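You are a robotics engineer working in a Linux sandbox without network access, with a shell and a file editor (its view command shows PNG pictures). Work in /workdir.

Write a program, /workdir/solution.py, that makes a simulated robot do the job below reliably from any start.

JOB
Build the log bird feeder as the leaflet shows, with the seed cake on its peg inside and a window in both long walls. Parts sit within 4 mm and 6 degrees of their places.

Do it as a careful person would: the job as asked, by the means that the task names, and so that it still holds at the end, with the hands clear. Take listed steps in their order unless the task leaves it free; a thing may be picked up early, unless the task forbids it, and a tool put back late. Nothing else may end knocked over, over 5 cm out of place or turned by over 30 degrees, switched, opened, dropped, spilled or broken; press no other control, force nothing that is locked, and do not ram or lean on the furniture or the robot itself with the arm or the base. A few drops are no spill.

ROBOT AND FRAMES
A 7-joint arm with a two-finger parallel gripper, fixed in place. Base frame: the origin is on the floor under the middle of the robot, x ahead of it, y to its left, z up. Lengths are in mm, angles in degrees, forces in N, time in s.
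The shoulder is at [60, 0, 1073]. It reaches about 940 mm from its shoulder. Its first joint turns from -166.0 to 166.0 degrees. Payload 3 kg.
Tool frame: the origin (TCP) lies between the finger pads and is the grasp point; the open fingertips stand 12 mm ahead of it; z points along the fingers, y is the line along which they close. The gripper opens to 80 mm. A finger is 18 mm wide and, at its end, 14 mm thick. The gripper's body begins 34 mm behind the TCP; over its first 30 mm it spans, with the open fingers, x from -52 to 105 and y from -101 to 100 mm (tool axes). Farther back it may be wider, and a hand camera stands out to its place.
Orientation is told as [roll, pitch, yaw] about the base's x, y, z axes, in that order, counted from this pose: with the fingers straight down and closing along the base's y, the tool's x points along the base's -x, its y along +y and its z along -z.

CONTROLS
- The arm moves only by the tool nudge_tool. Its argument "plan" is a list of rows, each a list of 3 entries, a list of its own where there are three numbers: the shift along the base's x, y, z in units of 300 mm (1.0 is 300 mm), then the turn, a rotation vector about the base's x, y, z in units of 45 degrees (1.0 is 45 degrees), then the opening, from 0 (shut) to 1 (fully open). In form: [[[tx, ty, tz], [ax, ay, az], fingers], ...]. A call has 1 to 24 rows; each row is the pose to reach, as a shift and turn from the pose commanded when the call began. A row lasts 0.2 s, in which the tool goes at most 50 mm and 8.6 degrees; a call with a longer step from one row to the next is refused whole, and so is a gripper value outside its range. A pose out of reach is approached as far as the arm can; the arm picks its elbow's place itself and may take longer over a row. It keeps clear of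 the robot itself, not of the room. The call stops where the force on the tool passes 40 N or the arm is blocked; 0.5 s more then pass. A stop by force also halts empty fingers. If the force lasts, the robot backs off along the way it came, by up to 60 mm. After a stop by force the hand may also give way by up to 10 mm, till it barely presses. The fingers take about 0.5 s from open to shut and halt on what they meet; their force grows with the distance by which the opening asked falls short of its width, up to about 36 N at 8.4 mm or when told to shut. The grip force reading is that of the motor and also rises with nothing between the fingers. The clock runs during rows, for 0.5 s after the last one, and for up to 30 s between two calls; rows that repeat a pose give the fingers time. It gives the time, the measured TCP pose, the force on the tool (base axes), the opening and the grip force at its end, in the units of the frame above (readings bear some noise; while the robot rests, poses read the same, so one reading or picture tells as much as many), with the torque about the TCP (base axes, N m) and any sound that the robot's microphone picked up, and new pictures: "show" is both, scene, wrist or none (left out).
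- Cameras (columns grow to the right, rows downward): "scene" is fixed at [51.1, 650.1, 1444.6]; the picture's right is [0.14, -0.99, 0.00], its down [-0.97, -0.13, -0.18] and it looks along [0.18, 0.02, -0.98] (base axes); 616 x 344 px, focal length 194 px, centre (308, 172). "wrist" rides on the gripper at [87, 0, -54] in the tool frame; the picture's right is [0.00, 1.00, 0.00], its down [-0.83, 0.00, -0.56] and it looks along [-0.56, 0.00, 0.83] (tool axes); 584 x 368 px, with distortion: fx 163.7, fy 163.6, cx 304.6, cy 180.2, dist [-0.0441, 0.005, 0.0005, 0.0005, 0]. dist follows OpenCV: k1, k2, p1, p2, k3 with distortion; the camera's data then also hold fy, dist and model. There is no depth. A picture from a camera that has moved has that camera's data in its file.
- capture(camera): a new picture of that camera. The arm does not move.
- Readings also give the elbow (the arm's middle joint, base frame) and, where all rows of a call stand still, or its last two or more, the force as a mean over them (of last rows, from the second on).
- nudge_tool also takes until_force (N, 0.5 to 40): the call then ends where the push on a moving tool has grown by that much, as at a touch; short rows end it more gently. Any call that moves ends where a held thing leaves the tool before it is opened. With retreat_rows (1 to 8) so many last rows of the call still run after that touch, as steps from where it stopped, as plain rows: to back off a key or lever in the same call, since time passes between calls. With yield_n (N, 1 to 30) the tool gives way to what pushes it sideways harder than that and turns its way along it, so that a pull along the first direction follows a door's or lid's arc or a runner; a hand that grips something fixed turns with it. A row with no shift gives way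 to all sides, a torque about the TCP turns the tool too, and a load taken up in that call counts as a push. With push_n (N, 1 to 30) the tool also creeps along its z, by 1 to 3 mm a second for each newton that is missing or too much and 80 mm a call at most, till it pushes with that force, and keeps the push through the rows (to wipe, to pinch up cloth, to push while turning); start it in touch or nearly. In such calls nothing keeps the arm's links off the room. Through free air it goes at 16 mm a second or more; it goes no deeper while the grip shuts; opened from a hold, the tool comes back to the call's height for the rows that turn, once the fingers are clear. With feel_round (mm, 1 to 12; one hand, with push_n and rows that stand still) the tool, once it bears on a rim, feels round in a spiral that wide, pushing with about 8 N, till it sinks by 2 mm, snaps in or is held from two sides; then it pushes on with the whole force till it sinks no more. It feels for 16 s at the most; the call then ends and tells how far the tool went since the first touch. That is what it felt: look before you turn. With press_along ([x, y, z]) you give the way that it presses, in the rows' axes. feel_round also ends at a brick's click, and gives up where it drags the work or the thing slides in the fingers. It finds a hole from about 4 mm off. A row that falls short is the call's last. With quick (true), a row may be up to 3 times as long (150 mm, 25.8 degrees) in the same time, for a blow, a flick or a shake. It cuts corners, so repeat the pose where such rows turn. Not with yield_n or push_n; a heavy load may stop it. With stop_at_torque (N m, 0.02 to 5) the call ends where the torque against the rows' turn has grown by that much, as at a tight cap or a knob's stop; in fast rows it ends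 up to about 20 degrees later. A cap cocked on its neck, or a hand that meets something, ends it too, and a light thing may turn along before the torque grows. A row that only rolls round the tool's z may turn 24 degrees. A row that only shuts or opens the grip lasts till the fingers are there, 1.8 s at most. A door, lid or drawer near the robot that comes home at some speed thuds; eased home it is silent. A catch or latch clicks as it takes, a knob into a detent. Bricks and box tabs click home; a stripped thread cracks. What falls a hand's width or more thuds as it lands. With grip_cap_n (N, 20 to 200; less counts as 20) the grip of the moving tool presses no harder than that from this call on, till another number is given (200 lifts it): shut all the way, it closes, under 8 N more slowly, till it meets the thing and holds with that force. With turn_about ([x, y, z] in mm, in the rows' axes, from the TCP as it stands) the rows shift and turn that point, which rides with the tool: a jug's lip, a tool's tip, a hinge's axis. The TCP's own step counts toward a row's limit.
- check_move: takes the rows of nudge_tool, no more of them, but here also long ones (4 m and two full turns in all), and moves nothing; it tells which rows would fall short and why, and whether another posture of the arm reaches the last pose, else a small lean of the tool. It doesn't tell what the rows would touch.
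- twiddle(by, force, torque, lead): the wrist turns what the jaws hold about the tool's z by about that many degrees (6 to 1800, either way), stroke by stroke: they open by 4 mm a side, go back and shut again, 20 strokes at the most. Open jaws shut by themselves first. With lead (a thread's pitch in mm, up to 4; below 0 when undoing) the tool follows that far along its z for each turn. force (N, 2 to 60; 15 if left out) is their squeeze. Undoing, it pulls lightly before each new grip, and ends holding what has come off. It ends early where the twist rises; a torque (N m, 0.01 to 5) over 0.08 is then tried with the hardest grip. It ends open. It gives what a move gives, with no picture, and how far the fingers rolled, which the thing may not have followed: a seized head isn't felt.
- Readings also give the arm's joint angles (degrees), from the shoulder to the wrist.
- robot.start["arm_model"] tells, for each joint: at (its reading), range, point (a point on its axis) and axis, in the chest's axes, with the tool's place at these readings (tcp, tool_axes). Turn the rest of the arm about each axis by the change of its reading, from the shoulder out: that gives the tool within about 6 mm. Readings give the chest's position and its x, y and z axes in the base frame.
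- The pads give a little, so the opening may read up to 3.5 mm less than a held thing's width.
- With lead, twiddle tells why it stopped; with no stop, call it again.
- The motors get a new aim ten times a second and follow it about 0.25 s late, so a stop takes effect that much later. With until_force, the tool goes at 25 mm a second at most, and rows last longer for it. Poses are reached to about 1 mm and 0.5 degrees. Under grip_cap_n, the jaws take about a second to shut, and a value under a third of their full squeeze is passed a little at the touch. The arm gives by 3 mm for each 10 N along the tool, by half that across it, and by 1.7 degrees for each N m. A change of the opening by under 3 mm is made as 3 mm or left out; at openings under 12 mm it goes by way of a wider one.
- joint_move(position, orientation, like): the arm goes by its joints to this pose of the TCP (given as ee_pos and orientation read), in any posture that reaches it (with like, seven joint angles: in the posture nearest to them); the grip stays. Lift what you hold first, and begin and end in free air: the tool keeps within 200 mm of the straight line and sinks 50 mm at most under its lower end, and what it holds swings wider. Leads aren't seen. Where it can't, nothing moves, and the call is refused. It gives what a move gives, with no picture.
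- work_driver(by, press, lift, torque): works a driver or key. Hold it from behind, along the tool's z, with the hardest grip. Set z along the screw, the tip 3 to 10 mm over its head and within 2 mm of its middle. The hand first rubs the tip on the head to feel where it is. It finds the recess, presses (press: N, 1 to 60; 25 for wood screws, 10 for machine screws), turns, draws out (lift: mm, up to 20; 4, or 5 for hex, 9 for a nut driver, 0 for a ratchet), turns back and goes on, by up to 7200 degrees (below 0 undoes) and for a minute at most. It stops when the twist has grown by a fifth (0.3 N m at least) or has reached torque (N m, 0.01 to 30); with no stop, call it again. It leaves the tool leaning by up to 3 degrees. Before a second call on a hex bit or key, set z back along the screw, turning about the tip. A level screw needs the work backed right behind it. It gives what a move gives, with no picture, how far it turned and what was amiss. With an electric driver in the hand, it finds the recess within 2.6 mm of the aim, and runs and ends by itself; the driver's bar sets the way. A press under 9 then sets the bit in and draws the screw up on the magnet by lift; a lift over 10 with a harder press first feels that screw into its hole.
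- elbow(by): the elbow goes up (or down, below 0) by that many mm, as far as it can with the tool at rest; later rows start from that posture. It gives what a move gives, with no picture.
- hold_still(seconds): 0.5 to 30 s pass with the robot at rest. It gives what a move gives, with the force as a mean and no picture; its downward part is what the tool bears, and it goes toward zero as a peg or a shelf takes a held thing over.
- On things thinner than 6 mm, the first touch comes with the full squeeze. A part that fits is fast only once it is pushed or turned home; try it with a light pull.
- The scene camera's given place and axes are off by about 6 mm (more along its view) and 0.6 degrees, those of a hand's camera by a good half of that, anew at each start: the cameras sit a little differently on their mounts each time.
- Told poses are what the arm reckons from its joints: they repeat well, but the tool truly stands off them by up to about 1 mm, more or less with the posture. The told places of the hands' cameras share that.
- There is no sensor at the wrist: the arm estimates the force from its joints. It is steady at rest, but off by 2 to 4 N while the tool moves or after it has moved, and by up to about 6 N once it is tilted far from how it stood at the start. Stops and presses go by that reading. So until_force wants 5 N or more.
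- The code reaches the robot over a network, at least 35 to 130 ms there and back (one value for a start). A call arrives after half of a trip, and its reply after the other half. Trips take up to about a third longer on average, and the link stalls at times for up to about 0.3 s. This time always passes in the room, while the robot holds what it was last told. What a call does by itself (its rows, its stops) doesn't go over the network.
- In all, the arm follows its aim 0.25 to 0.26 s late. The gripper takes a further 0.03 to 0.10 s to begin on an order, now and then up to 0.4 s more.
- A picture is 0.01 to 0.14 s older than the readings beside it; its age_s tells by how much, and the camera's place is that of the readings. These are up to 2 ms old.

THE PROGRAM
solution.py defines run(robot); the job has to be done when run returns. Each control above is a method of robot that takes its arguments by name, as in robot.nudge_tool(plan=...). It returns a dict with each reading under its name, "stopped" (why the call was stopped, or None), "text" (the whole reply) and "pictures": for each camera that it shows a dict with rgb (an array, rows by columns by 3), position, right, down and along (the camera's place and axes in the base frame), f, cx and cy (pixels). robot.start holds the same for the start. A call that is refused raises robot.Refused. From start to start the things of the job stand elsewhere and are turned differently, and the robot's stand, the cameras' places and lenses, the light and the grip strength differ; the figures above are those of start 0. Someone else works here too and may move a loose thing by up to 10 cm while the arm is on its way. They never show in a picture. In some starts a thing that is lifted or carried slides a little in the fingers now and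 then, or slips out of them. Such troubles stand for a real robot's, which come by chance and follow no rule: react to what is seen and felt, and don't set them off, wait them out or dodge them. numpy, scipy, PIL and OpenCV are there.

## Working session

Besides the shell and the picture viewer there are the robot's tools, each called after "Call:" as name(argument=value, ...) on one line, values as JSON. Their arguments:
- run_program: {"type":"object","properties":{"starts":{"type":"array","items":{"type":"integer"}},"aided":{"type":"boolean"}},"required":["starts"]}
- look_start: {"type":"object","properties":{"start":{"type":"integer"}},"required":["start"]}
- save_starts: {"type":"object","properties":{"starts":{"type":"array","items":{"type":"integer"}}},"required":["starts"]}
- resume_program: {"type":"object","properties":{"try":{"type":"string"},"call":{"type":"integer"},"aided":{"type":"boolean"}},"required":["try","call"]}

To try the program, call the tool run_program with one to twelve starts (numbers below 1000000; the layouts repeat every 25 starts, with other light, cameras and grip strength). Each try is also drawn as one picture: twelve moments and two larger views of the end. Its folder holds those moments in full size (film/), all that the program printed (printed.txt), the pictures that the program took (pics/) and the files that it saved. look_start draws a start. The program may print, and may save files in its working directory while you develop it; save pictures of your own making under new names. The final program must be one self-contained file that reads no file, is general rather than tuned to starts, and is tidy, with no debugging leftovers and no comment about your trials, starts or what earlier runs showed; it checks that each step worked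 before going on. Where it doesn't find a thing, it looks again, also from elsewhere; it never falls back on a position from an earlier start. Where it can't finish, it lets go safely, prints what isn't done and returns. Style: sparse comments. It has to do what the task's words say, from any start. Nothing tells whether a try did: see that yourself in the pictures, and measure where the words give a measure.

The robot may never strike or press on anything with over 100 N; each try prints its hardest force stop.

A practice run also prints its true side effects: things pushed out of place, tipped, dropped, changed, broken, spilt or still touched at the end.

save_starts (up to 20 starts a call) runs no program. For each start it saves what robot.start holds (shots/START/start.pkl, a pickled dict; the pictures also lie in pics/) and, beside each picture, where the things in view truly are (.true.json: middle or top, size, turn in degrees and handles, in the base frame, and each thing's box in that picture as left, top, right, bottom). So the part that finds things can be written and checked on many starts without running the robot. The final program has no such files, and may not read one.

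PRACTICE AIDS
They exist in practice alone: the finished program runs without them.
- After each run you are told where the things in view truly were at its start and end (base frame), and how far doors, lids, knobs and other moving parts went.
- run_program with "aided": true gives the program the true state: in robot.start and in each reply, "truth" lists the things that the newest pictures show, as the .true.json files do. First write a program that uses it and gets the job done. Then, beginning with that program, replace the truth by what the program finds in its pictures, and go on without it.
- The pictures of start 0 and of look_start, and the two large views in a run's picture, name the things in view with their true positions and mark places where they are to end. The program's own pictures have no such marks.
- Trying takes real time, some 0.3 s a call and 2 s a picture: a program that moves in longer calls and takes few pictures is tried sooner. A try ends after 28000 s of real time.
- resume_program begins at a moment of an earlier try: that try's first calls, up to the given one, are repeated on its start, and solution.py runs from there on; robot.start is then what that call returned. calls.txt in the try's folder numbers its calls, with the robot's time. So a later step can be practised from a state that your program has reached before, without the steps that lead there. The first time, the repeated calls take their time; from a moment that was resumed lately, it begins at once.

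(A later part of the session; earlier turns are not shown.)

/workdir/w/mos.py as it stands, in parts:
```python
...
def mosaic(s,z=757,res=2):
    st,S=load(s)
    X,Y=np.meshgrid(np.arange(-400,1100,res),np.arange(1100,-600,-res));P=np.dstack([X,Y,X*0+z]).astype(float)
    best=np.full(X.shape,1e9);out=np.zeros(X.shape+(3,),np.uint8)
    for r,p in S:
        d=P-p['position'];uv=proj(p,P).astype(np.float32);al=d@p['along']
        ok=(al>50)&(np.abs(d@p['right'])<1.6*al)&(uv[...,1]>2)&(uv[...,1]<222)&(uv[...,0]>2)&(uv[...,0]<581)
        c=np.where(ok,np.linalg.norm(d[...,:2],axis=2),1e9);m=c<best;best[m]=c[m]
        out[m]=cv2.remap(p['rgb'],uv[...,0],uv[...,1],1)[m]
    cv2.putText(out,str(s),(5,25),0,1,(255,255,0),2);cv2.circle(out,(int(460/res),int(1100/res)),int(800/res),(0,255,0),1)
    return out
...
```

View /workdir/w/a.png

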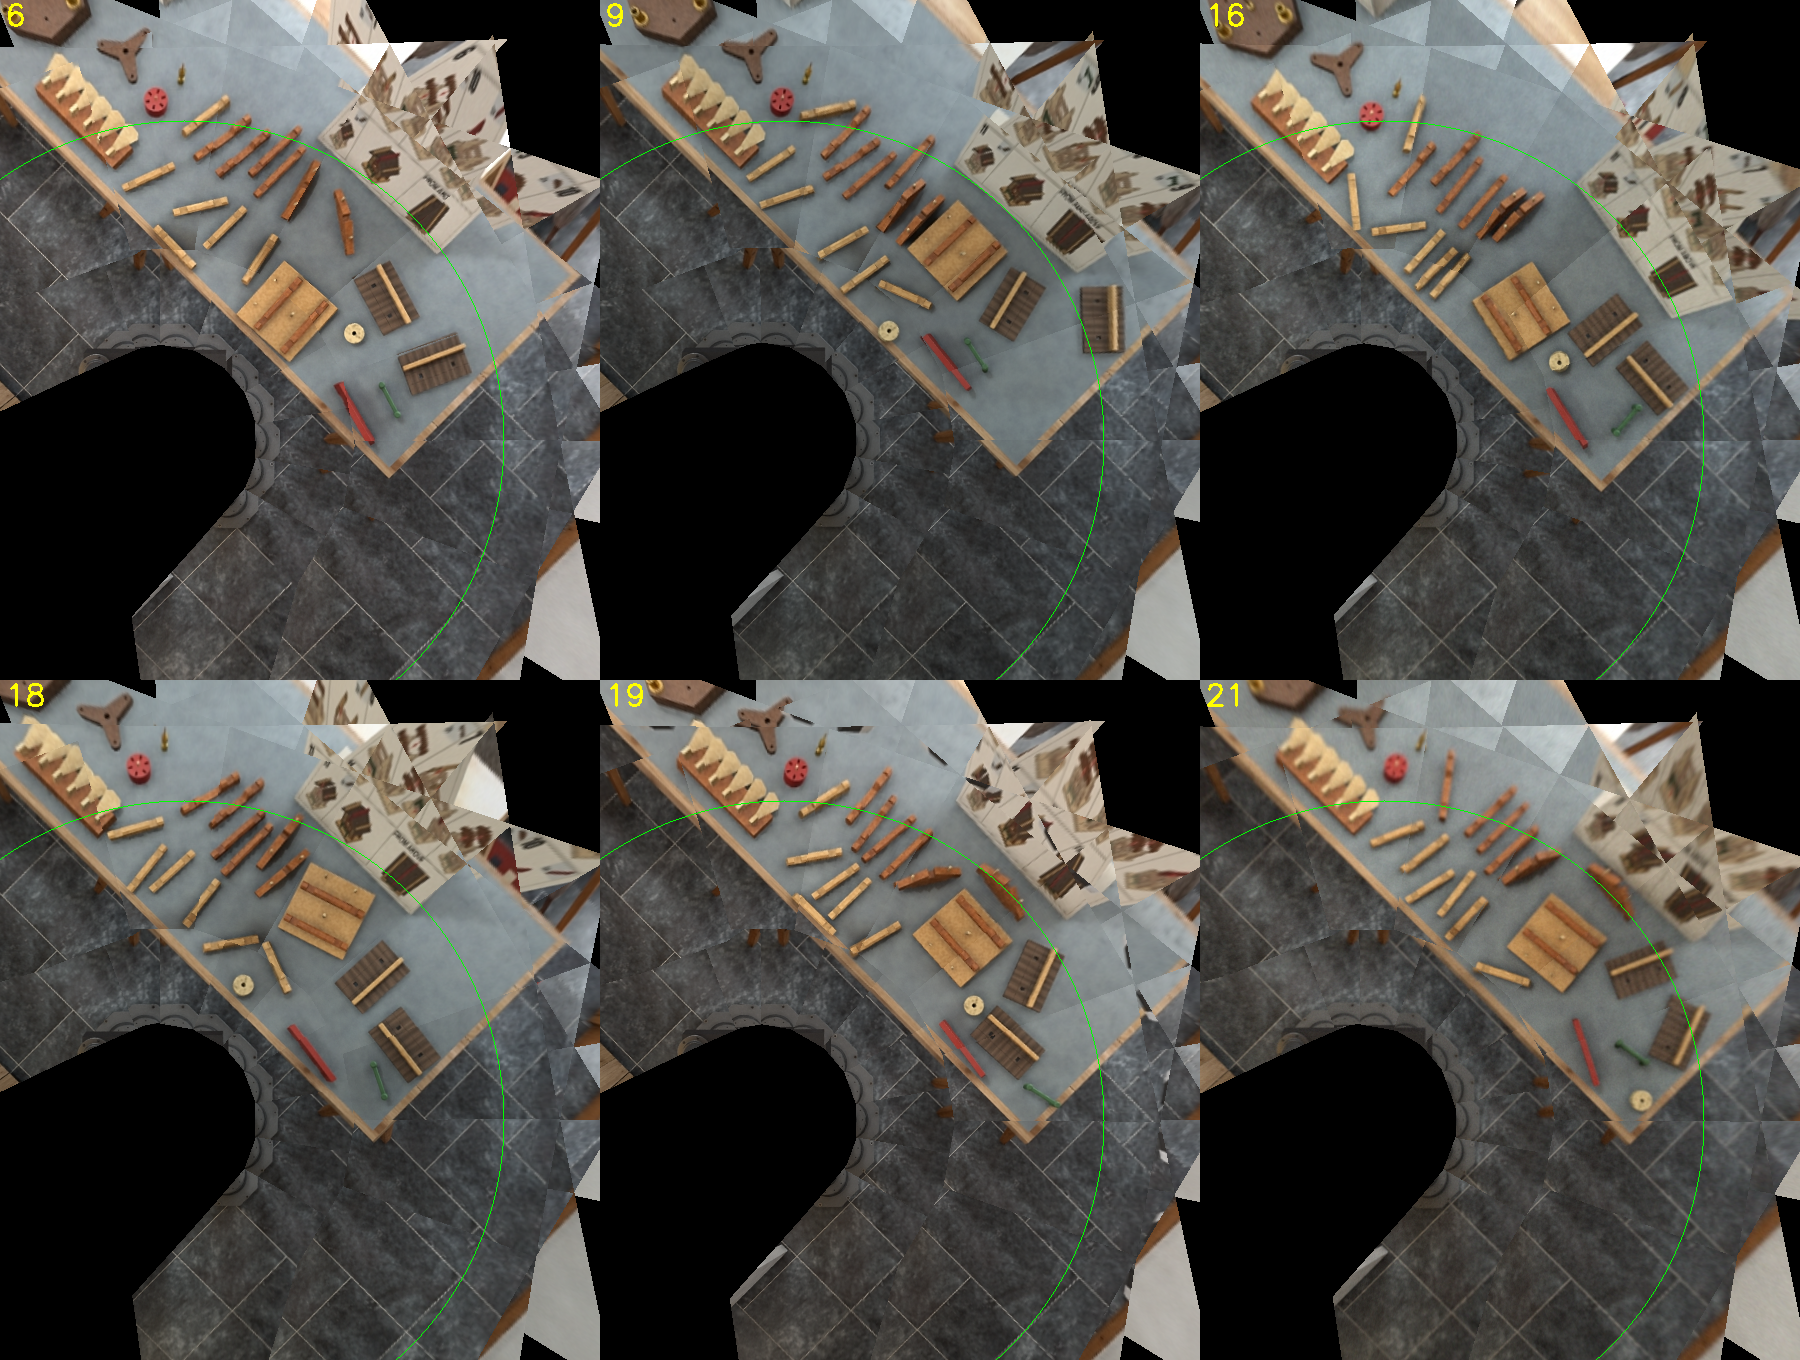

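```bash
mkdir -p /workdir/src; cd /workdir/src; cat > a_shapes.py <<'E'
"""Builds the log bird feeder in the leaflet's order, guided by the hand camera. Units: mm, degrees, N."""
import itertools

import cv2
import numpy as np
from scipy.spatial.transform import Rotation

X, Y, Z = np.eye(3)


# ---------------------------------------------------------------- poses

def shift(x=0.0, y=0.0, z=0.0):
    pose = np.eye(4)
    pose[:3, 3] = x, y, z
    return pose


def turn(axis, angle=1.0):
    pose = np.eye(4)
    pose[:3, :3] = Rotation.from_rotvec(np.asarray(axis, float) * angle, degrees=True).as_matrix()
    return pose


def inv(pose):
    out = np.eye(4)
    out[:3, :3] = pose[:3, :3].T
    out[:3, 3] = -pose[:3, 3] @ pose[:3, :3]
    return out


def apply(pose, points):
    return np.asarray(points, float) @ pose[:3, :3].T + pose[:3, 3]


def gap(start, goal):
    """Shift and rotation vector from one pose to another, in base axes."""
    rotvec = Rotation.from_matrix(goal[:3, :3] @ start[:3, :3].T).as_rotvec(degrees=True)
    return goal[:3, 3] - start[:3, 3], rotvec


def moved(pose, step, rotvec=(0, 0, 0)):
    out = pose.copy()
    out[:3, :3] = turn(rotvec)[:3, :3] @ pose[:3, :3]
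    out[:3, 3] += step
    return out


def norm(v):
    return np.linalg.norm(v, axis=-1)


def wrap(angle, period=360):
    return (angle + period / 2) % period - period / 2


def heading(v):
    return np.degrees(np.arctan2(v[1], v[0]))


# ---------------------------------------------------------------- solids, as lists of bounding planes

def plane(normal, point):
    normal = np.array(normal, float) / norm(normal)
    return [*normal, normal @ point]


def box(xs, ys, zs):
    return [side for axis, span in zip((X, Y, Z), (xs, ys, zs))
            for side in ([*-axis, -min(span)], [*axis, max(span)])]


def cone(x, y, zs, radius, top=None, sides=18):
    lean = 0 if top is None else (radius - top) / (zs[1] - zs[0])
    ring = [np.array([np.cos(a), np.sin(a), 0]) for a in np.arange(sides) * 2 * np.pi / sides]
    return [[0, 0, -1, -zs[0]], [0, 0, 1, zs[1]]] + [plane(d + lean * Z, d * radius + (x, y, zs[0])) for d in ring]


def log_solids(length, notch, window=False, y=0.0, z=12.0, sides=(1, -1)):
    """An octagonal log with its axis at (y, z); only its upper half for sides=(1,)."""
    half, ys = length / 2, (y - 9, y + 9)
    bevels = [plane((0, a, b), (0, y + 4.5 * a, z + 12 * b)) for a in (1, -1) for b in (1, -1)]
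    ramp = lambda d: [plane((-d * 13.4, 0, 7.2), (d * 27, 0, z - 1.4))]
    solids = [box((-half, half), ys, (z - 6 if -1 in sides else z - 1, z - 1.4 if window else z + 6))]
    for s in sides:
        zs = (z + 6 * s, z + 12 * s)
        solids += [box((d * (notch + 9.5), d * half), ys, zs) + bevels for d in (1, -1)]
        if window and s > 0:
            solids += [box((0, d * (notch - 9.5)), ys, zs) + bevels + ramp(d) for d in (1, -1)]
            solids += [box((0, d * half), ys, (z - 1.4, z + 6)) + ramp(d) for d in (1, -1)]
        else:
            solids.append(box((9.5 - notch, notch - 9.5), ys, zs) + bevels)
    return solids


def feet(half, notch, width, depth):
    spans = ((-half, -notch - 9.8), (9.8 - notch, notch - 9.8), (notch + 9.8, half))
    return [box(xs, (-width, width), (0, depth)) for xs in spans]


class Shape:
    """A union of coloured convex solids, with sample points on its edges and faces."""

    def __init__(self, *groups, rings=(), spacing=3.0):
        self.solids = [np.array(s, float) for _, solids in groups for s in solids]
        hues = [hue for hue, solids in groups for _ in solids]
        edges, faces, corners = [], [], []
        for planes, hue in zip(self.solids, hues):
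            ends = []
            for i, j, a, b in self.segments(planes):
                ends += [a, b]
                count = max(1, round(norm(b - a) / spacing))
                along = (b - a) / norm(b - a)
                points = a + np.outer((np.arange(count) + 0.5) / count, b - a)
                edges += [(p, along, planes[i, :3], planes[j, :3]) for p in points[self.creased(points, planes[i, :3], along)]]
            corners += ends
            faces += [(p, side[:3], hue) for side in planes for p in self.face_points(planes, side, np.array(ends))]
        for centre, radius in rings:
            for a in np.arange(12) * np.pi / 6:
                out = np.array([np.cos(a), np.sin(a), 0])
                edges.append((centre + radius * out, np.cross(Z, out), Z, -out))
        self.points, self.along, self.left, self.right = (np.array(column) for column in zip(*edges))
        self.rounded = (self.left * self.right).sum(1) > 0.92
        self.spots, self.normals, self.hues = (np.array(column) for column in zip(*faces))
        self.corners = np.unique(np.round(corners, 2), axis=0)
        self.low, self.high = self.corners.min(0), self.corners.max(0)
        self.middle = (self.low + self.high) / 2
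        self.radius = norm(self.corners - self.middle).max()

    @staticmethod
    def segments(planes):
        for i, j in itertools.combinations(range(len(planes)), 2):
            along = np.cross(planes[i, :3], planes[j, :3])
            if norm(along) < 1e-6:
                continue
            along /= norm(along)
            point = np.linalg.solve([planes[i, :3], planes[j, :3], along], [planes[i, 3], planes[j, 3], 0])
            room, rate = planes[:, 3] - planes[:, :3] @ point, planes[:, :3] @ along
            if (room[abs(rate) < 1e-9] < -1e-6).any():
                continue
            first, last = (room[rate < -1e-9] / rate[rate < -1e-9]).max(), (room[rate > 1e-9] / rate[rate > 1e-9]).min()
            if last - first > 0.4:
                yield i, j, point + first * along, point + last * along

    def creased(self, points, normal, along):
        angles = (np.arange(48) + 0.5) * np.pi / 24
        circle = np.outer(np.cos(angles), normal) + np.outer(np.sin(angles), np.cross(along, normal))
        filled = (self.distance(points[:, None] + 0.15 * circle) < 1e-6).mean(1)
        return (abs(filled - 0.5) > 0.03) & (filled < 0.97)

    def face_points(self, planes, side, corners):
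        corners = corners[abs(corners @ side[:3] - side[3]) < 1e-4]
        if len(corners) < 3:
            return []
        u = np.cross(side[:3], Y if abs(side[0]) > 0.9 else X)
        axes = np.array([u, np.cross(side[:3], u)]) / norm(u)
        flat = corners @ axes.T
        ticks = [a + (b - a) * (np.arange(n) + 0.5) / n
                 for a, b in zip(flat.min(0), flat.max(0)) for n in [int(np.clip((b - a) / 7, 1, 14))]]
        points = np.array(list(itertools.product(*ticks))) @ axes + side[:3] * side[3]
        points = points[(points @ planes[:, :3].T < planes[:, 3] + 1e-4).all(1)]
        return points[self.distance(points + 0.3 * side[:3]) > 0]

    def distance(self, points):
        """A lower bound of the distance to the shape; below zero inside it."""
        return np.min([(points @ planes[:, :3].T - planes[:, 3]).max(-1) for planes in self.solids], axis=0)

    def hides(self, points, eye):
        hidden = np.zeros(len(points), bool)
        rays = eye - points
        rays[abs(rays) < 1e-9] = 1e-9
        a, b = (self.low - points) / rays, (self.high - points) / rays
        near = np.nonzero(np.maximum(np.minimum(a, b).max(1), 0) <= np.maximum(a, b).min(1) + 1e-6)[0]
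        points, rays = points[near], rays[near] / norm(rays[near])[:, None]
        for planes in self.solids if len(near) else ():
            rate = rays @ planes[:, :3].T
            reach = (planes[:, 3] - 0.03 - points @ planes[:, :3].T) / np.where(abs(rate) < 1e-9, 1e-9, rate)
            enter, leave = np.where(rate < -1e-9, reach, -1e9).max(1), np.where(rate > -1e-9, reach, 1e9).min(1)
            hidden[near] |= (enter < leave) & (leave > 0.4)
        return hidden


# ---------------------------------------------------------------- the kit

PALE, BOARD, RUST, DARK, SEED, RED, GREEN, MAT, PAPER = range(9)
SLOPE = 24.0


def gable_solids():
    solids = feet(82.8, 58, 9, 6)
    for d in (1, -1):
        roof = [plane((d * np.tan(np.radians(SLOPE)), 0, 1), (d * 82.8, 0, 15.6))]
        solids += [box((0, d * 82.8), (-9, 9), (6, 35.6)) + roof, box((d * 7.6, d * 82.8), (-9, 9), (35.6, 60)) + roof]
    return solids


def roof_solids():
    spans = ((-81.8, -48.35), (-39.65, 39.65), (48.35, 81.8))
    return ([box(xs, (-52.8, -20.4), (0, 6.5)) for xs in [(-81.8, 81.8)]] + [box(xs, (-20.4, -8.8), (0, 6.5)) for xs in spans]
            + [box((-81.8, 81.8), (-8.8, 52.8), (0, 6.5))])


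# Each part has x along its length and its origin under its middle; the floor's is under the cake's peg.
SHAPES = {
    "floor": Shape((BOARD, [box((-90, 90), (-105, 75), (0, 14.9))]),
                   (RUST, [s for y in (44, -44) for s in log_solids(166, 58, y=y, z=16, sides=(1,))]),
                   (PALE, [cone(0, 0, (14.9, 34.5), 3.9)] + [cone(x, -88, (14.9, 26.7), 2.9) for x in (40, -40)])),
    "cake": Shape((SEED, [cone(0, 0, (0, 23.5), 24.8, sides=30)]), rings=[(z * Z, 5.3) for z in (0, 23.5)]),
    "short log": Shape((PALE, log_solids(138, 44))),
    "window log": Shape((RUST, log_solids(166, 58, window=True))),
    "perch": Shape((GREEN, [s for x in (40, -40) for s in (cone(x, 0, (0, 31.8), 7.9), cone(x, 0, (31.8, 34.9), 7.9, 4.9))]
                    + [box((-40, 40), (-4.8, 4.8), (18.6, 28.6))])),
    "gable": Shape((RUST, gable_solids()), (PALE, [cone(x, 0, (30, 47.6), 3) for x in (45, -45)])),
    "ridge": Shape((RED, feet(85.5, 44, 6.8, 7.6) + [box((-85.5, 85.5), (-6.8, 6.8), (7.6, 39.6))])),
    "roof half": Shape((DARK, roof_solids()), (PALE, [box((-81.3, 81.3), (11.3, 22.6), (6.5, 19.4))])),
}
E
cat > b_vision.py <<'E'


# ---------------------------------------------------------------- pictures

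MOUNT = np.array([[0, -0.8269, -0.5624, 87], [1, 0, 0, 0], [0, -0.5624, 0.8269, -54], [0, 0, 0, 1]])


def finger_solids(width, pad=0.0):
    solids = []
    for d in (1, -1):
        inner = width / 2 - pad
        outer = width / 2 + pad
        solids.append(box((-9 - pad, 9 + pad), (d * inner, d * (outer + 14.5)), (-6.5 - pad, 12 + pad)))
        solids.append(box((-10 - pad, 10 + pad), (d * (inner + 4), d * (outer + 26.5)), (-36, -5))
                      + [plane((0, d * 18, 11), (0, d * (outer + 15.5), -6))])
    return solids


class Blocker(Shape):
    """A shape that only ever stands in the way."""

    def __init__(self, solids, low, high):
        self.solids, self.low, self.high = [np.array(s, float) for s in solids], np.array(low), np.array(high)


class View:
    """A picture of the hand camera; `mount` holds the shared correction of the camera's place."""

    def __init__(self, picture, tool, width, mount):
        self.picture, self.tool, self.mount = picture, tool, mount
        axes = np.array([picture[k] for k in ("right", "down", "along")]).T
        self.told = shift(*picture["position"])
        self.told[:3, :3] = Rotation.from_matrix(axes).as_matrix()
        rgb = cv2.GaussianBlur(picture["rgb"].astype(np.float32), (0, 0), 0.6)
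        self.rgb = rgb
        self.tones = np.dstack([rgb.mean(2) * 0.8, rgb[..., 0] - rgb[..., 2], rgb[..., 0] - rgb[..., 1]])
        self.hand = Blocker(finger_solids(width, 1.5) + [box((-24, 24), (-110, 110), (-100, -33))],
                            (-25, -110, -100), (25, 110, 15))

    @property
    def pose(self):
        return self.told @ self.mount

    @property
    def eye(self):
        return self.pose[:3, 3]

    def project(self, points):
        p = self.picture
        local = apply(inv(self.pose), points)
        depth = np.maximum(local[..., 2], 1e-3)
        x, y = np.clip(local[..., 0] / depth, -3, 3), np.clip(local[..., 1] / depth, -3, 3)
        k1, k2, p1, p2, k3 = p.get("dist", np.zeros(5))
        r2 = x * x + y * y
        scale = 1 + r2 * (k1 + r2 * (k2 + r2 * k3))
        return np.stack([(x * scale + 2 * p1 * x * y + p2 * (r2 + 2 * x * x)) * p["f"] + p["cx"],
                         (y * scale + p1 * (r2 + 2 * y * y) + 2 * p2 * x * y) * p.get("fy", p["f"]) + p["cy"]], -1)

    def framed(self, pixels, border=5):
        rows, columns = self.rgb.shape[:2]
        return ((pixels > border) & (pixels < np.array([columns, rows]) - 1 - border)).all(-1)

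    def sees(self, points, bodies=()):
        """Which points lie in the picture, hidden neither by the hand nor by the bodies."""
        seen = np.nonzero(self.framed(self.project(points)))[0]
        for shape, pose in [(self.hand, self.tool)] + [(b.shape, b.pose) for b in bodies]:
            back = inv(pose)
            seen = seen[~shape.hides(apply(back, points[seen]), apply(back, self.eye))]
        return seen

    def sample(self, image, pixels, how=cv2.INTER_LINEAR):
        pixels = pixels.astype(np.float32)
        return cv2.remap(image, pixels[..., 0], pixels[..., 1], how)

    def edge_strength(self, pixels, normals, reach):
        """The picture's gradient across each edge point, in half pixels out to `reach`."""
        steps = np.arange(-np.ceil(reach) - 1, np.ceil(reach) + 1.1, 0.5)
        line = pixels[:, None] + steps[:, None] * normals[:, None]
        side = 0.8 * normals[:, None, ::-1] * (1, -1)
        profile = sum(self.sample(self.tones, line + d * side, cv2.INTER_CUBIC) for d in (1, -1)) / 2
        return steps[1:-1], norm(profile[:, 2:] - profile[:, :-2])

    def find_edges(self, pixels, normals, reach):
        steps, strength = self.edge_strength(pixels, normals, reach)
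        inner = strength[:, 1:-1]
        peaks = np.where((inner >= strength[:, :-2]) & (inner > strength[:, 2:]), inner, 0)
        best = (np.sqrt(peaks) * np.exp(-(steps[1:-1] / reach) ** 2)).argmax(1)
        rows = np.arange(len(best))
        a, b, c = (strength[rows, best + k] for k in range(3))
        return steps[best + 1] + 0.5 * np.clip(0.5 * (a - c) / np.minimum(a - 2 * b + c, -1e-6), -1, 1), peaks[rows, best]


class Part:
    def __init__(self, kind, pose, shape=None):
        self.kind, self.pose, self.shape = kind, pose, shape or SHAPES[kind]

    @property
    def middle(self):
        return apply(self.pose, self.shape.middle)

    def near(self, others, margin=60):
        return [o for o in others if o is not self and norm(o.middle - self.middle) < o.shape.radius + self.shape.radius + margin]


def visible_edges(part, view, others):
    shape = part.shape
    towards = apply(inv(part.pose), view.eye) - shape.points
    outline = ((shape.left * towards).sum(1) > 0) != ((shape.right * towards).sum(1) > 0)
    chosen = np.nonzero(outline | ~shape.rounded)[0]
    return chosen[view.sees(apply(part.pose, shape.points[chosen]), [part] + part.near(others))]


def edge_geometry(part, view, chosen):
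    """Edge points, their pixels and normals in the picture, and pixels moved per mm along each base axis."""
    points = apply(part.pose, part.shape.points[chosen])
    pixels = view.project(points)
    rates = (view.project(points[:, None] + 0.05 * np.eye(3)) - pixels[:, None]) / 0.05
    along = np.einsum("na,nab->nb", part.shape.along[chosen] @ part.pose[:3, :3].T, rates)
    normals = along[:, ::-1] * (-1, 1) / (norm(along)[:, None] + 1e-9)
    return points, pixels, normals, np.einsum("nab,nb->na", rates, normals)


def edge_terms(part, view, chosen, reach):
    points, pixels, normals, rates = edge_geometry(part, view, chosen)
    error, strength = view.find_edges(pixels, normals, reach)
    weight = np.minimum(strength / 14, 1) ** 2 * np.maximum(1 - (error / reach) ** 2, 0) ** 2 / (1 + (error / (0.35 * reach)) ** 2)
    return points, rates, error, weight


def twist_rates(points, rates, centre):
    return np.hstack([rates, np.radians(np.cross(points - centre, rates))])


FLAT = np.array([20, 20, 1e-3, 1e-3, 1e-3, 20])


def fit(part, views, others=(), reaches=(4, 3, 2, 1.5), slack=FLAT, axes=np.eye(3)):
    """Moves the part onto its edges in the pictures; `slack` is its freedom along and about `axes`."""
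    basis = np.kron(np.eye(2), axes)
    stiffness = basis @ np.diag(1 / np.asarray(slack, float) ** 2) @ basis.T
    total = np.zeros(6)
    for i, reach in enumerate(reaches):
        if i == 0 or reach >= 3 or i == len(reaches) - 2:
            seen = [(view, visible_edges(part, view, others)) for view in views]
        lhs, rhs, middle = stiffness.copy(), -stiffness @ total, part.middle
        for view, chosen in seen:
            if len(chosen):
                points, rates, error, weight = edge_terms(part, view, chosen, reach)
                jacobian = twist_rates(points, rates, middle)
                lhs += jacobian.T @ (jacobian * weight[:, None])
                rhs += jacobian.T @ (weight * error)
        step = np.linalg.solve(lhs, rhs)
        total += step
        part.pose = shift(*middle + step[:3]) @ turn(step[3:]) @ shift(*-middle) @ part.pose
E
cd ../w; cat > stats.py <<'E'
import json,time,glob,pickle
t=time.time()
exec(open('../src/a_shapes.py').read()+open('../src/b_vision.py').read());print(time.time()-t,{k:(len(s.points),len(s.spots)) for k,s in SHAPES.items()})
def tool(r): return shift(*r['ee_pos'])@turn(Z,r['orientation'][2])@turn(Y,r['orientation'][1])@turn(X,r['orientation'][0])@turn(Y,180)
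def truth(s):
    th={}
    for c in ['scene','wrist']:
        for t in json.load(open(f'../shots/{s}/pics/000_{c}.true.json'))['things']: th[(t['name'],tuple(t['centre']))]=t
    out=[]
    for t in th.values():
        k={'feeder floor':'floor','seed cake':'cake'}.get(t['name'],t['name']);P=shift(*t['centre'][:2],740)@turn(Z,t['yaw'])
        if k=='floor':P=P@shift(0,15,0)
        if k=='roof half':P=P@turn(Z,-90)
        if t['tilt']>90:P=P@shift(0,0,24)@turn(X,180)
        out.append(Part(k,P))
    return out
def load(s): return pickle.load(open(glob.glob(f'../runs/00[89]_start{s}/shots.pkl')[0],'rb'))
if __name__=='__main__':
  np.set_printoptions(precision=2,suppress=True,linewidth=200)
  for s in (0,3,8,13,14,15,20,22,23,24):
    st,S=load(s);M=np.eye(4);V=[View(p,tool(r),80,M) for r,p in S];P=truth(s);col={}
    for p in P:
        v=min(V,key=lambda v:norm(v.eye[:2]-p.middle[:2]+0.3*300*v.tool[:2,0]*-1))
        fit(p,[v],P)
        pts=apply(p.pose,p.shape.spots);k=v.sees(pts,[p]+p.near(P));k=k[(p.shape.normals[k]@p.pose[:3,:3].T)[:,2]>.8]
        c=v.sample(v.rgb,v.project(pts[k])[None])[0]
        for h in set(p.shape.hues[k]): col.setdefault(int(h) if not(h==PALE and p.kind!='short log') else 9,[]).append(np.median(c[p.shape.hues[k]==h],0))
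        ring=p.middle*[1,1,0]+[0,0,740]+np.array([[np.cos(a)*60,np.sin(a)*60,0] for a in np.arange(20)*.314]);k=v.sees(ring,P)
        if len(k): col.setdefault(MAT,[]).append(np.median(v.sample(v.rgb,v.project(ring[k])[None])[0],0))
    col[10]=[np.median(v.rgb[335:360,200:400].reshape(-1,3),0) for v in V]
    m=np.median(col[MAT],0)
    f=lambda c:np.array([np.log(c[0]/c[1]),np.log(c[2]/c[1]),np.log(c[1])])
    print(s,m.round(),*[f'{h}:{f(np.median(col[h],0))-f(m)}' for h in(0,1,2,3,4,10)])
E
python3 stats.py
```

```text
1.423424482345581 {'floor': (1434, 829), 'cake': (384, 164), 'short log': (484, 194), 'window log': (548, 253), 'perch': (636, 214), 'gable': (604, 374), 'ridge': (368, 193), 'roof half': (692, 466)}
0 [119. 119. 113.] 0:[ 0.26 -0.37  0.35] 1:[ 0.28 -0.41  0.19] 2:[ 0.42 -0.35 -0.09] 3:[ 0.21 -0.16 -0.35] 4:[ 0.12 -0.25  0.45] 10:[0.04 0.02 0.39]
3 [124. 128. 128.] 0:[ 0.26 -0.4   0.34] 1:[ 0.29 -0.44  0.34] 2:[ 0.46 -0.4  -0.1 ] 3:[ 0.21 -0.19 -0.3 ] 4:[ 0.14 -0.3   0.39] 10:[ 0.07 -0.06  0.33]
8 [103. 114. 116.] 0:[ 0.28 -0.38  0.42] 1:[ 0.31 -0.43  0.25] 2:[ 0.49 -0.42 -0.06] 3:[ 0.23 -0.17 -0.36] 4:[ 0.16 -0.29  0.53] 10:[ 0.07 -0.04  0.39]
13 [117. 116. 114.] 0:[ 0.23 -0.38  0.35] 1:[ 0.25 -0.42  0.18] 2:[ 0.44 -0.42 -0.07] 3:[ 0.18 -0.18 -0.39] 4:[ 0.11 -0.28  0.5 ] 10:[ 0.01 -0.01  0.48]
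14 [124. 123. 125.] 0:[ 0.21 -0.4   0.4 ] 1:[ 0.27 -0.47  0.15] 2:[ 0.4  -0.39  0.01] 3:[ 0.2  -0.23 -0.45] 4:[ 0.11 -0.32  0.36] 10:[ 0.01 -0.06  0.42]
15 [109. 110. 108.] 0:[ 0.27 -0.4   0.36] 1:[ 0.33 -0.47  0.08] 2:[ 0.47 -0.39 -0.04] 3:[ 0.26 -0.21 -0.63] 4:[ 0.17 -0.29  0.38] 10:[ 0.08 -0.06  0.37]
20 [105. 113. 109.] 0:[ 0.29 -0.36  0.37] 1:[ 0.33 -0.43  0.11] 2:[ 0.49 -0.43  0.02] 3:[ 0.25 -0.19 -0.43] 4:[ 0.17 -0.28  0.41] 10:[ 0.09 -0.    0.33]
22 [109. 111. 107.] 0:[ 0.26 -0.38  0.45] 1:[ 0.3  -0.42  0.15] 2:[ 0.51 -0.45 -0.16] 3:[ 0.24 -0.18 -0.47] 4:[ 0.15 -0.28  0.46] 10:[ 0.08 -0.06  0.43]
23 [102. 111. 109.] 0:[ 0.25 -0.41  0.47] 1:[ 0.3  -0.44  0.3 ] 2:[ 0.45 -0.38  0.02] 3:[ 0.22 -0.19 -0.35] 4:[ 0.15 -0.3   0.51] 10:[ 0.04 -0.01  0.47]
24 [114. 118. 116.] 0:[ 0.24 -0.37  0.34] 1:[ 0.3  -0.39  0.15] 2:[ 0.47 -0.41 -0.11] 3:[ 0.23 -0.16 -0.46] 4:[ 0.15 -0.28  0.36] 10:[ 0.07 -0.02  0.4 ]
```

```bash
cd /workdir/src; cat >> b_vision.py <<'E'


def calibrate(parts, views, table, reaches):
    """Fits the camera's mount, the table's height and the parts lying on it together; returns that height."""
    mount = views[0].mount
    for i, reach in enumerate(reaches):
        if i % 2 == 0:
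            seen = [(k, view, visible_edges(part, view, parts)) for k, part in enumerate(parts) for view in views
                    if norm(part.middle - view.eye) < 2.2 * (view.eye[2] - table)]
        size = 7 + 3 * len(parts)
        lhs, rhs = np.eye(size) * 0.01, np.zeros(size)
        prior = np.array([0.3, 0.3, 0.3, 20, 20, 20])
        lhs[:6, :6] += np.diag(prior)
        rhs[:6] -= prior * np.concatenate(gap(np.eye(4), mount))
        for k, view, chosen in seen:
            if len(chosen):
                points, rates, error, weight = edge_terms(parts[k], view, chosen, reach)
                camera = -twist_rates(points, rates, view.eye) @ np.kron(np.eye(2), view.pose[:3, :3])
                jacobian = np.hstack([camera, twist_rates(points, rates, parts[k].middle)[:, [2, 0, 1, 5]]])
                index = np.r_[:7, 7 + 3 * k:10 + 3 * k]
                lhs[np.ix_(index, index)] += jacobian.T @ (jacobian * weight[:, None])
                rhs[index] += jacobian.T @ (weight * error)
        step = np.linalg.solve(lhs, rhs)
        mount[:] = mount @ shift(*step[:3]) @ turn(step[3:6])
        table += step[6]
        for part, (dx, dy, yaw) in zip(parts, step[7:].reshape(-1, 3)):
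            middle = part.middle
            part.pose = shift(*middle + (dx, dy, step[6])) @ turn(Z, yaw) @ shift(*-middle) @ part.pose
    return table


# ---------------------------------------------------------------- finding parts

# Hue and its tolerance, then the ranges of saturation and of brightness, all relative to the table's mat.
HUES = {PALE: (57, 9, (0.33, 1.2), (-0.5, 1)), BOARD: (56, 9, (0.36, 1.2), (-0.6, 0.6)), RUST: (42, 9, (0.42, 1.6), (-1.6, 0.35)),
        DARK: (42, 20, (0.15, 0.5), (-1.5, -0.1)), SEED: (66, 10, (0.22, 0.8), (-0.3, 1)), RED: (4, 18, (0.5, 3), (-2.5, 0)),
        GREEN: (130, 35, (0.25, 2), (-2, 0.2)), MAT: (0, 1e4, (-1, 0.13), (-0.4, 0.6)), PAPER: (60, 45, (0.06, 0.3), (0.1, 1))}
ROLLS = {"floor": (0,), "cake": (0, 90), "short log": (0, 90), "window log": (0, 180, 90), "perch": (0, 90, 180),
         "gable": (0, 90), "ridge": (0, 90, 180), "roof half": (0,)}
CELL = 3.0


def tint(rgb, mat):
    logs = np.log(np.maximum(rgb, 4) / mat).astype(np.float32)
    red, blue = logs[..., 0] - logs[..., 1], logs[..., 2] - logs[..., 1]
    return np.degrees(np.arctan2(-blue, red)), np.hypot(red, blue), logs[..., 1]


def likeness(tints, hue):
    angle, saturation, brightness = tints
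    centre, spread, (dull, vivid), (dim, bright) = HUES[hue]
    outside = (np.maximum(np.maximum(dull - saturation, saturation - vivid), 0) / 0.07) ** 2
    outside += (np.maximum(np.maximum(dim - brightness, brightness - bright), 0) / 0.2) ** 2
    return np.exp(-outside - (wrap(angle - centre) / spread) ** 4 / 2)


def resting(kind, roll):
    """The part's pose when it lies at the origin, rolled about its length."""
    pose = turn(X, roll)
    corners = apply(pose, SHAPES[kind].corners)
    middle = apply(pose, SHAPES[kind].middle)
    return shift(-middle[0], -middle[1], -corners[:, 2].min()) @ pose


class Mosaic:
    """The table from above, put together from the views that look at each spot most steeply."""

    def __init__(self, views, low, high, height, cell=CELL):
        self.low, self.cell = np.array(low, float), cell
        x, y = np.meshgrid(*(np.arange(a, b, cell) for a, b in zip(low, high)))
        self.points = np.dstack([x, y, np.full(x.shape, height)])
        self.layers = [self.layer(view) for view in views]
        total = sum(steep ** 14 for _, steep in self.layers) + 1e-20
        self.rgb = sum(rgb * (steep ** 14 / total)[..., None] for rgb, steep in self.layers)
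        self.steepness = np.max([steep for _, steep in self.layers], axis=0)

    def layer(self, view):
        pixels = view.project(self.points)
        fingertips = view.project(apply(view.tool, (11, 0, 14)))[1] - 4
        rays = view.eye - self.points
        return view.sample(view.rgb, pixels), rays[..., 2] / norm(rays) * (view.framed(pixels, 2) & (pixels[..., 1] < fingertips))

    def cells(self, points):
        index = np.round((np.asarray(points)[..., :2] - self.low) / self.cell).astype(int)
        return np.clip(index[..., 1], 0, len(self.rgb) - 1), np.clip(index[..., 0], 0, self.rgb.shape[1] - 1)


def footprint_kernels(shape, pose):
    """For each colour of the part's top, a kernel that rewards it inside and punishes it around."""
    half = int(shape.radius / CELL) + 5
    top = np.full((2 * half + 1,) * 2, -1)
    spots = apply(pose, shape.spots)
    upward = np.nonzero(shape.normals @ pose[2, :3] > 0.3)[0]
    for k in upward[np.argsort(spots[upward, 2])]:
        column, row = np.round(spots[k, :2] / CELL).astype(int) + half
        top[row - 1:row + 2, column - 1:column + 2] = shape.hues[k]
    outline = cv2.convexHull(np.round((apply(pose, shape.corners)[:, :2] / CELL + half) * 16).astype(np.int32))
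    body = cv2.fillConvexPoly(np.zeros(top.shape, np.uint8), outline, 1, shift=4)
    ring = (cv2.dilate(body, np.ones((7, 7))) - cv2.dilate(body, np.ones((3, 3)))).astype(np.float32)
    ring[:, ~body.any(0)] *= body.sum(1).max() / body.sum(0).max() / 2 + 0.5
    kernels = {hue: ((top == hue) & (body > 0)).astype(np.float32) for hue in set(top[body > 0]) - {-1}}
    kernels = {hue: k for hue, k in kernels.items() if k.sum() > 0.08 * body.sum()}
    main = max(kernels, key=lambda hue: kernels[hue].sum())
    kernels = {hue: k / k.sum() / len(kernels) for hue, k in kernels.items()}
    kernels[main] -= 0.7 * ring / ring.sum()
    return kernels


def best_matches(mosaic, maps, kernels, yaws, count, apart, least=0.3):
    best, best_yaw = np.full(mosaic.rgb.shape[:2], -1, np.float32), np.zeros(mosaic.rgb.shape[:2])
    for yaw in yaws:
        score = 0
        for hue, kernel in kernels.items():
            spin = cv2.getRotationMatrix2D((len(kernel) // 2,) * 2, -float(yaw), 1)
            score = score + cv2.filter2D(maps[hue], -1, cv2.warpAffine(kernel, spin, kernel.shape), borderType=cv2.BORDER_CONSTANT)
        best_yaw[score > best] = yaw
        best = np.maximum(best, score)
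    for _ in range(count):
        cell = np.unravel_index(best.argmax(), best.shape)
        if best[cell] < least:
            return
        yield mosaic.points[cell][:2], best_yaw[cell]
        offset = (mosaic.points - mosaic.points[cell]) @ turn(Z, best_yaw[cell])[:3, :3]
        best[(abs(offset[..., 0]) < apart[0]) & (abs(offset[..., 1]) < apart[1])] = -1


def evidence(part, views, others, mat):
    """From 0 to 1: the share of edges found in the least supported direction, times the share of right colour."""
    found, expected, colour = np.zeros((3, 3)), np.eye(3) * 1e-3, []
    for view in views:
        chosen = visible_edges(part, view, others)
        if len(chosen) < 10:
            continue
        points, pixels, normals, rates = edge_geometry(part, view, chosen)
        error, strength = view.find_edges(pixels, normals, 2)
        jacobian = twist_rates(points, rates, part.middle)[:, [0, 1, 5 if part.kind != "cake" else 2]]
        jacobian /= np.median(norm(rates))
        expected += jacobian.T @ jacobian
        found += jacobian.T @ (jacobian * (np.clip(strength / 4 - 0.5, 0, 1) * np.exp(-(error / 0.9) ** 2))[:, None])
        spots = apply(part.pose, part.shape.spots)
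        towards = view.eye - spots
        facing = np.nonzero((part.shape.normals @ part.pose[:3, :3].T * towards).sum(1) > 0.4 * norm(towards))[0]
        facing = facing[view.sees(spots[facing], [part] + part.near(others))]
        if len(facing):
            tints = tint(view.sample(view.rgb, view.project(spots[facing])[None])[0], mat)
            colour += [likeness(tints, hue)[part.shape.hues[facing] == hue] for hue in set(part.shape.hues[facing])]
    if not colour:
        return 0.0
    shares = np.linalg.eigvals(np.linalg.solve(expected, found)).real
    return float((shares.min() + shares.mean()) / 2 * np.concatenate(colour).mean())


def nearest_views(views, point, count):
    views = [v for v in views if len(v.sees(point + 20 * np.array([X, -X, Y, -Y]))) > 2]
    return sorted(views, key=lambda v: norm(v.eye - point))[:count]


def overlap(a, b):
    return bool(a.near([b], 0)) and (b.shape.distance(apply(inv(b.pose) @ a.pose, a.shape.spots)) < 1.5).mean() > 0.08


def detect(views, low, high, table, mat, wanted, known=(), least=0.25):
    """Finds parts lying on the table. `wanted` maps (kind, roll) to the number of places to examine."""
    mosaics, found = {}, []
    for (kind, roll), count in wanted.items():
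        shape, rest = SHAPES[kind], resting(kind, roll)
        extent = np.ptp(apply(rest, shape.corners), axis=0)
        height = 10 if kind == "roof half" else 20 if extent[2] < 37 else 30
        if height not in mosaics:
            mosaic = Mosaic(views, low, high, table + height)
            tints = tint(mosaic.rgb, mat)
            mosaics[height] = mosaic, {hue: likeness(tints, hue) for hue in HUES}
        lopsided = kind in ("floor", "roof half") or roll == 90
        yaws = [0] if (kind, roll) == ("cake", 0) else np.arange(0, 360 if lopsided else 180, 4)
        for spot, yaw in best_matches(*mosaics[height], footprint_kernels(shape, rest), yaws, count, extent * (0.5, 0.8, 0)):
            for flip in (0, 180) if lopsided else (0,):
                part = Part(kind, shift(*spot, table) @ turn(Z, yaw + flip) @ rest)
                close = nearest_views(views, part.middle, 3)
                scale = max([1] + [300 / norm(v.eye - part.middle) for v in close])
                fit(part, close, known, (4 * scale, 3 * scale, 3, 2, 1.5))
                found.append((evidence(part, close, known, mat), part, close))
    chosen = []
    for score, part, close in sorted(found, key=lambda f: -f[0]):
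        if score > least and not any(overlap(part, p) or overlap(p, part) for p in chosen + list(known)):
            part.score = score
            chosen.append(part)
    return chosen


def table_height(views, low, high):
    """The height at which the views agree best on the wooden things."""
    def agreement(height):
        mosaic = Mosaic(views, low, high, height, 8.0)
        seen = np.array([steep > 0.6 for _, steep in mosaic.layers])
        warm = np.array([np.clip((rgb[..., 0] - rgb[..., 2]) / (rgb[..., 0] + 20) - 0.2, 0, 0.2) for rgb, _ in mosaic.layers]) * seen
        pairs = warm.sum(0) ** 2 - (warm ** 2).sum(0)
        return pairs.sum() / (((warm ** 2).sum(0) * (seen.sum(0) - 1)).sum() + 1e-6)

    rough = max(np.arange(560, views[0].eye[2] - 150, 20), key=agreement)
    return max(rough + np.arange(-16, 17, 4), key=agreement) - 12


def mat_colour(mosaic):
    """The colour of the plain surface around the wooden things."""
    rgb = mosaic.rgb
    warmth = (rgb[..., 0] - rgb[..., 2]) / (rgb[..., 0] + 20)
    around = cv2.blur((warmth > 0.3).astype(np.float32), (int(120 / mosaic.cell),) * 2) > 0.15
    plain = rgb[around & (abs(warmth) < 0.12) & (mosaic.steepness > 0.6)]
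    return np.median(plain[plain[:, 1] > np.percentile(plain[:, 1], 30)], axis=0)
E
cd ../w; cat > base.py <<'E'
import json,time,glob,pickle,os
exec(''.join(open(f).read() for f in sorted(glob.glob('/workdir/src/[a-y]_*.py'))))
np.set_printoptions(precision=2,suppress=True,linewidth=200)
def tool(r): return shift(*r['ee_pos'])@turn(Z,r['orientation'][2])@turn(Y,r['orientation'][1])@turn(X,r['orientation'][0])@turn(Y,180)
def truth(s):
    th={}
    for c in ['scene','wrist']:
        f=f'/workdir/shots/{s}/pics/000_{c}.true.json'
        if os.path.exists(f):
            for t in json.load(open(f))['things']: th[(t['name'],tuple(t['centre']))]=t
    out=[]
    for t in th.values():
        k={'feeder floor':'floor','seed cake':'cake'}.get(t['name'],t['name']);P=shift(*t['centre'][:2],740)@turn(Z,t['yaw'])
        if k=='floor':P=P@shift(0,15,0)
        if k=='roof half':P=P@turn(Z,-90)
        if t['tilt']>90:P=P@shift(0,0,24)@turn(X,180)
        out.append(Part(k,P))
    return out
def load(s): return pickle.load(open(glob.glob(f'/workdir/runs/00[89]_start{s}/shots.pkl')[0],'rb'))
def sheet(ims,nc,fn):
    ims=list(ims)
    while len(ims)%nc: ims.append(np.zeros_like(ims[0]))
    cv2.imwrite(fn,np.vstack([np.hstack(ims[i:i+nc]) for i in range(0,len(ims),nc)])[:,:,::-1])
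def overlay(v,parts,k=2,crop=(0,300,100,510),col=(0,255,255)):
    a,b,c,d=crop;im=cv2.resize(v.picture['rgb'][a:b,c:d],None,fx=k,fy=k,interpolation=cv2.INTER_CUBIC)
    for p in parts:
        for u in v.project(apply(p.pose,p.shape.points[visible_edges(p,v,parts)])):
            cv2.circle(im,(int(round((u[0]-c+.5)*k-.5)),int(round((u[1]-a+.5)*k-.5))),1 if k>2 else 0,col,-1)
    return im
E
cat > t1.py <<'E'
from base import *
import sys
for s in map(int,sys.argv[1:]):
    st,S=load(s);M=np.eye(4);V=[View(p,tool(r),80,M) for r,p in S];t=time.time()
    lo,hi=(-300,-500),(1050,950)
    z=table_height(V[2:7],lo,hi);mat=mat_colour(Mosaic(V,lo,hi,z,6));t1=time.time()-t
    W={('floor',0):2,('cake',0):3,('short log',0):14,('window log',0):8,('window log',180):8,('perch',0):2,('gable',0):8,('ridge',0):2,('roof half',0):4}
    P=detect(V,lo,hi,z,mat,W,least=.1)
    print(s,z,mat,round(t1,1),round(time.time()-t,1),'|',' | '.join(k+(' dn' if r else '')+' '+' '.join('%.2f'%p.score for p in P if p.kind==k and (p.pose[2,2]<0)==(r>0)) for k,r in W),flush=True)
    z=calibrate([p for p in P if p.score>.3],V,z,(3,3,2,2,1.5,1.5));print('   z',round(z,1),np.concatenate(gap(np.eye(4),M)),round(time.time()-t,1))
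    T=truth(s)
    if T: print('   err',[ (round(norm(q.middle-p.middle),1) if (q.kind==p.kind and q.pose[2,2]*p.pose[2,2]>0) else 'X '+p.kind) for p in T for q in [min(P,key=lambda q:norm(q.middle-p.middle))]])
E
python3 t1.py 0 3 6 19 21 | sed 's/np.float64//g'
```

```text
0 732.0 [126.6  129.8  127.63] 0.8 12.9 | floor 0.43 | cake 0.42 0.13 0.12 | short log 0.55 0.50 0.44 0.43 0.41 0.41 | window log 0.39 0.29 | window log dn 0.43 0.42 0.39 | perch 0.39 | gable 0.36 0.16 | ridge 0.67 | roof half 0.57 0.48
   z 740.2 [-2.93  0.02 -2.95  0.13 -0.03  0.24] 14.8
   err [(0.7), (0.8), (1.2), (1.3), 'X window log', (1.0), (0.4), (0.5), (1.2), (0.6), (1.1), (0.5), (0.8), (0.7), 'X gable', (1.3)]
3 744.0 [134.33 140.2  139.86] 0.7 12.9 | floor  | cake 0.59 0.15 | short log 0.62 0.61 0.59 0.57 0.53 0.50 0.30 0.21 | window log 0.51 0.27 | window log dn 0.51 0.46 0.44 0.44 0.27 | perch 0.62 | gable 0.59 0.47 | ridge 0.67 | roof half 0.71 0.68 0.13
   z 741.9 [-0.34  3.7   2.1   0.33 -0.31  0.18] 14.8
   err ['X floor', (2.3), (2.4), (2.2), (2.1), 'X window log', (2.2), (2.3), (2.2), (2.4), (2.4), (2.4), (2.3), (2.2), (2.3), (2.0)]
6 740.0 [128.19 132.76 133.45] 0.7 12.9 | floor 0.70 | cake 0.77 0.15 | short log 0.73 0.65 0.65 0.65 0.65 0.64 0.19 | window log 0.69 0.65 0.32 | window log dn 0.62 0.58 | perch 0.69 | gable 0.70 0.22 | ridge 0.84 | roof half 0.72 0.65
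   z 739.2 [ 1.29  0.77  1.45 -0.02 -0.04 -0.06] 15.1
19 736.0 [118.42 121.39 119.11] 0.7 12.5 | floor 0.49 | cake 0.55 0.21 0.17 | short log 0.58 0.58 0.47 0.42 0.29 0.23 | window log 0.51 0.38 0.30 | window log dn 0.58 0.51 0.47 0.18 | perch 0.55 | gable  | ridge 0.64 | roof half 0.61 0.58 0.12
   z 732.2 [-0.71  0.76  2.21 -0.21 -0.21 -0.37] 14.5
21 732.0 [117.76 120.27 116.41] 0.7 12.9 | floor 0.53 | cake 0.66 0.15 0.15 | short log 0.55 0.54 0.52 0.49 0.46 0.39 | window log 0.50 0.38 0.17 | window log dn 0.49 0.34 | perch 0.48 | gable  | ridge 0.58 | roof half 0.66 0.55 0.13
   z 735.1 [-2.81  1.34 -0.65  0.34 -0.19  0.1 ] 15.2
```

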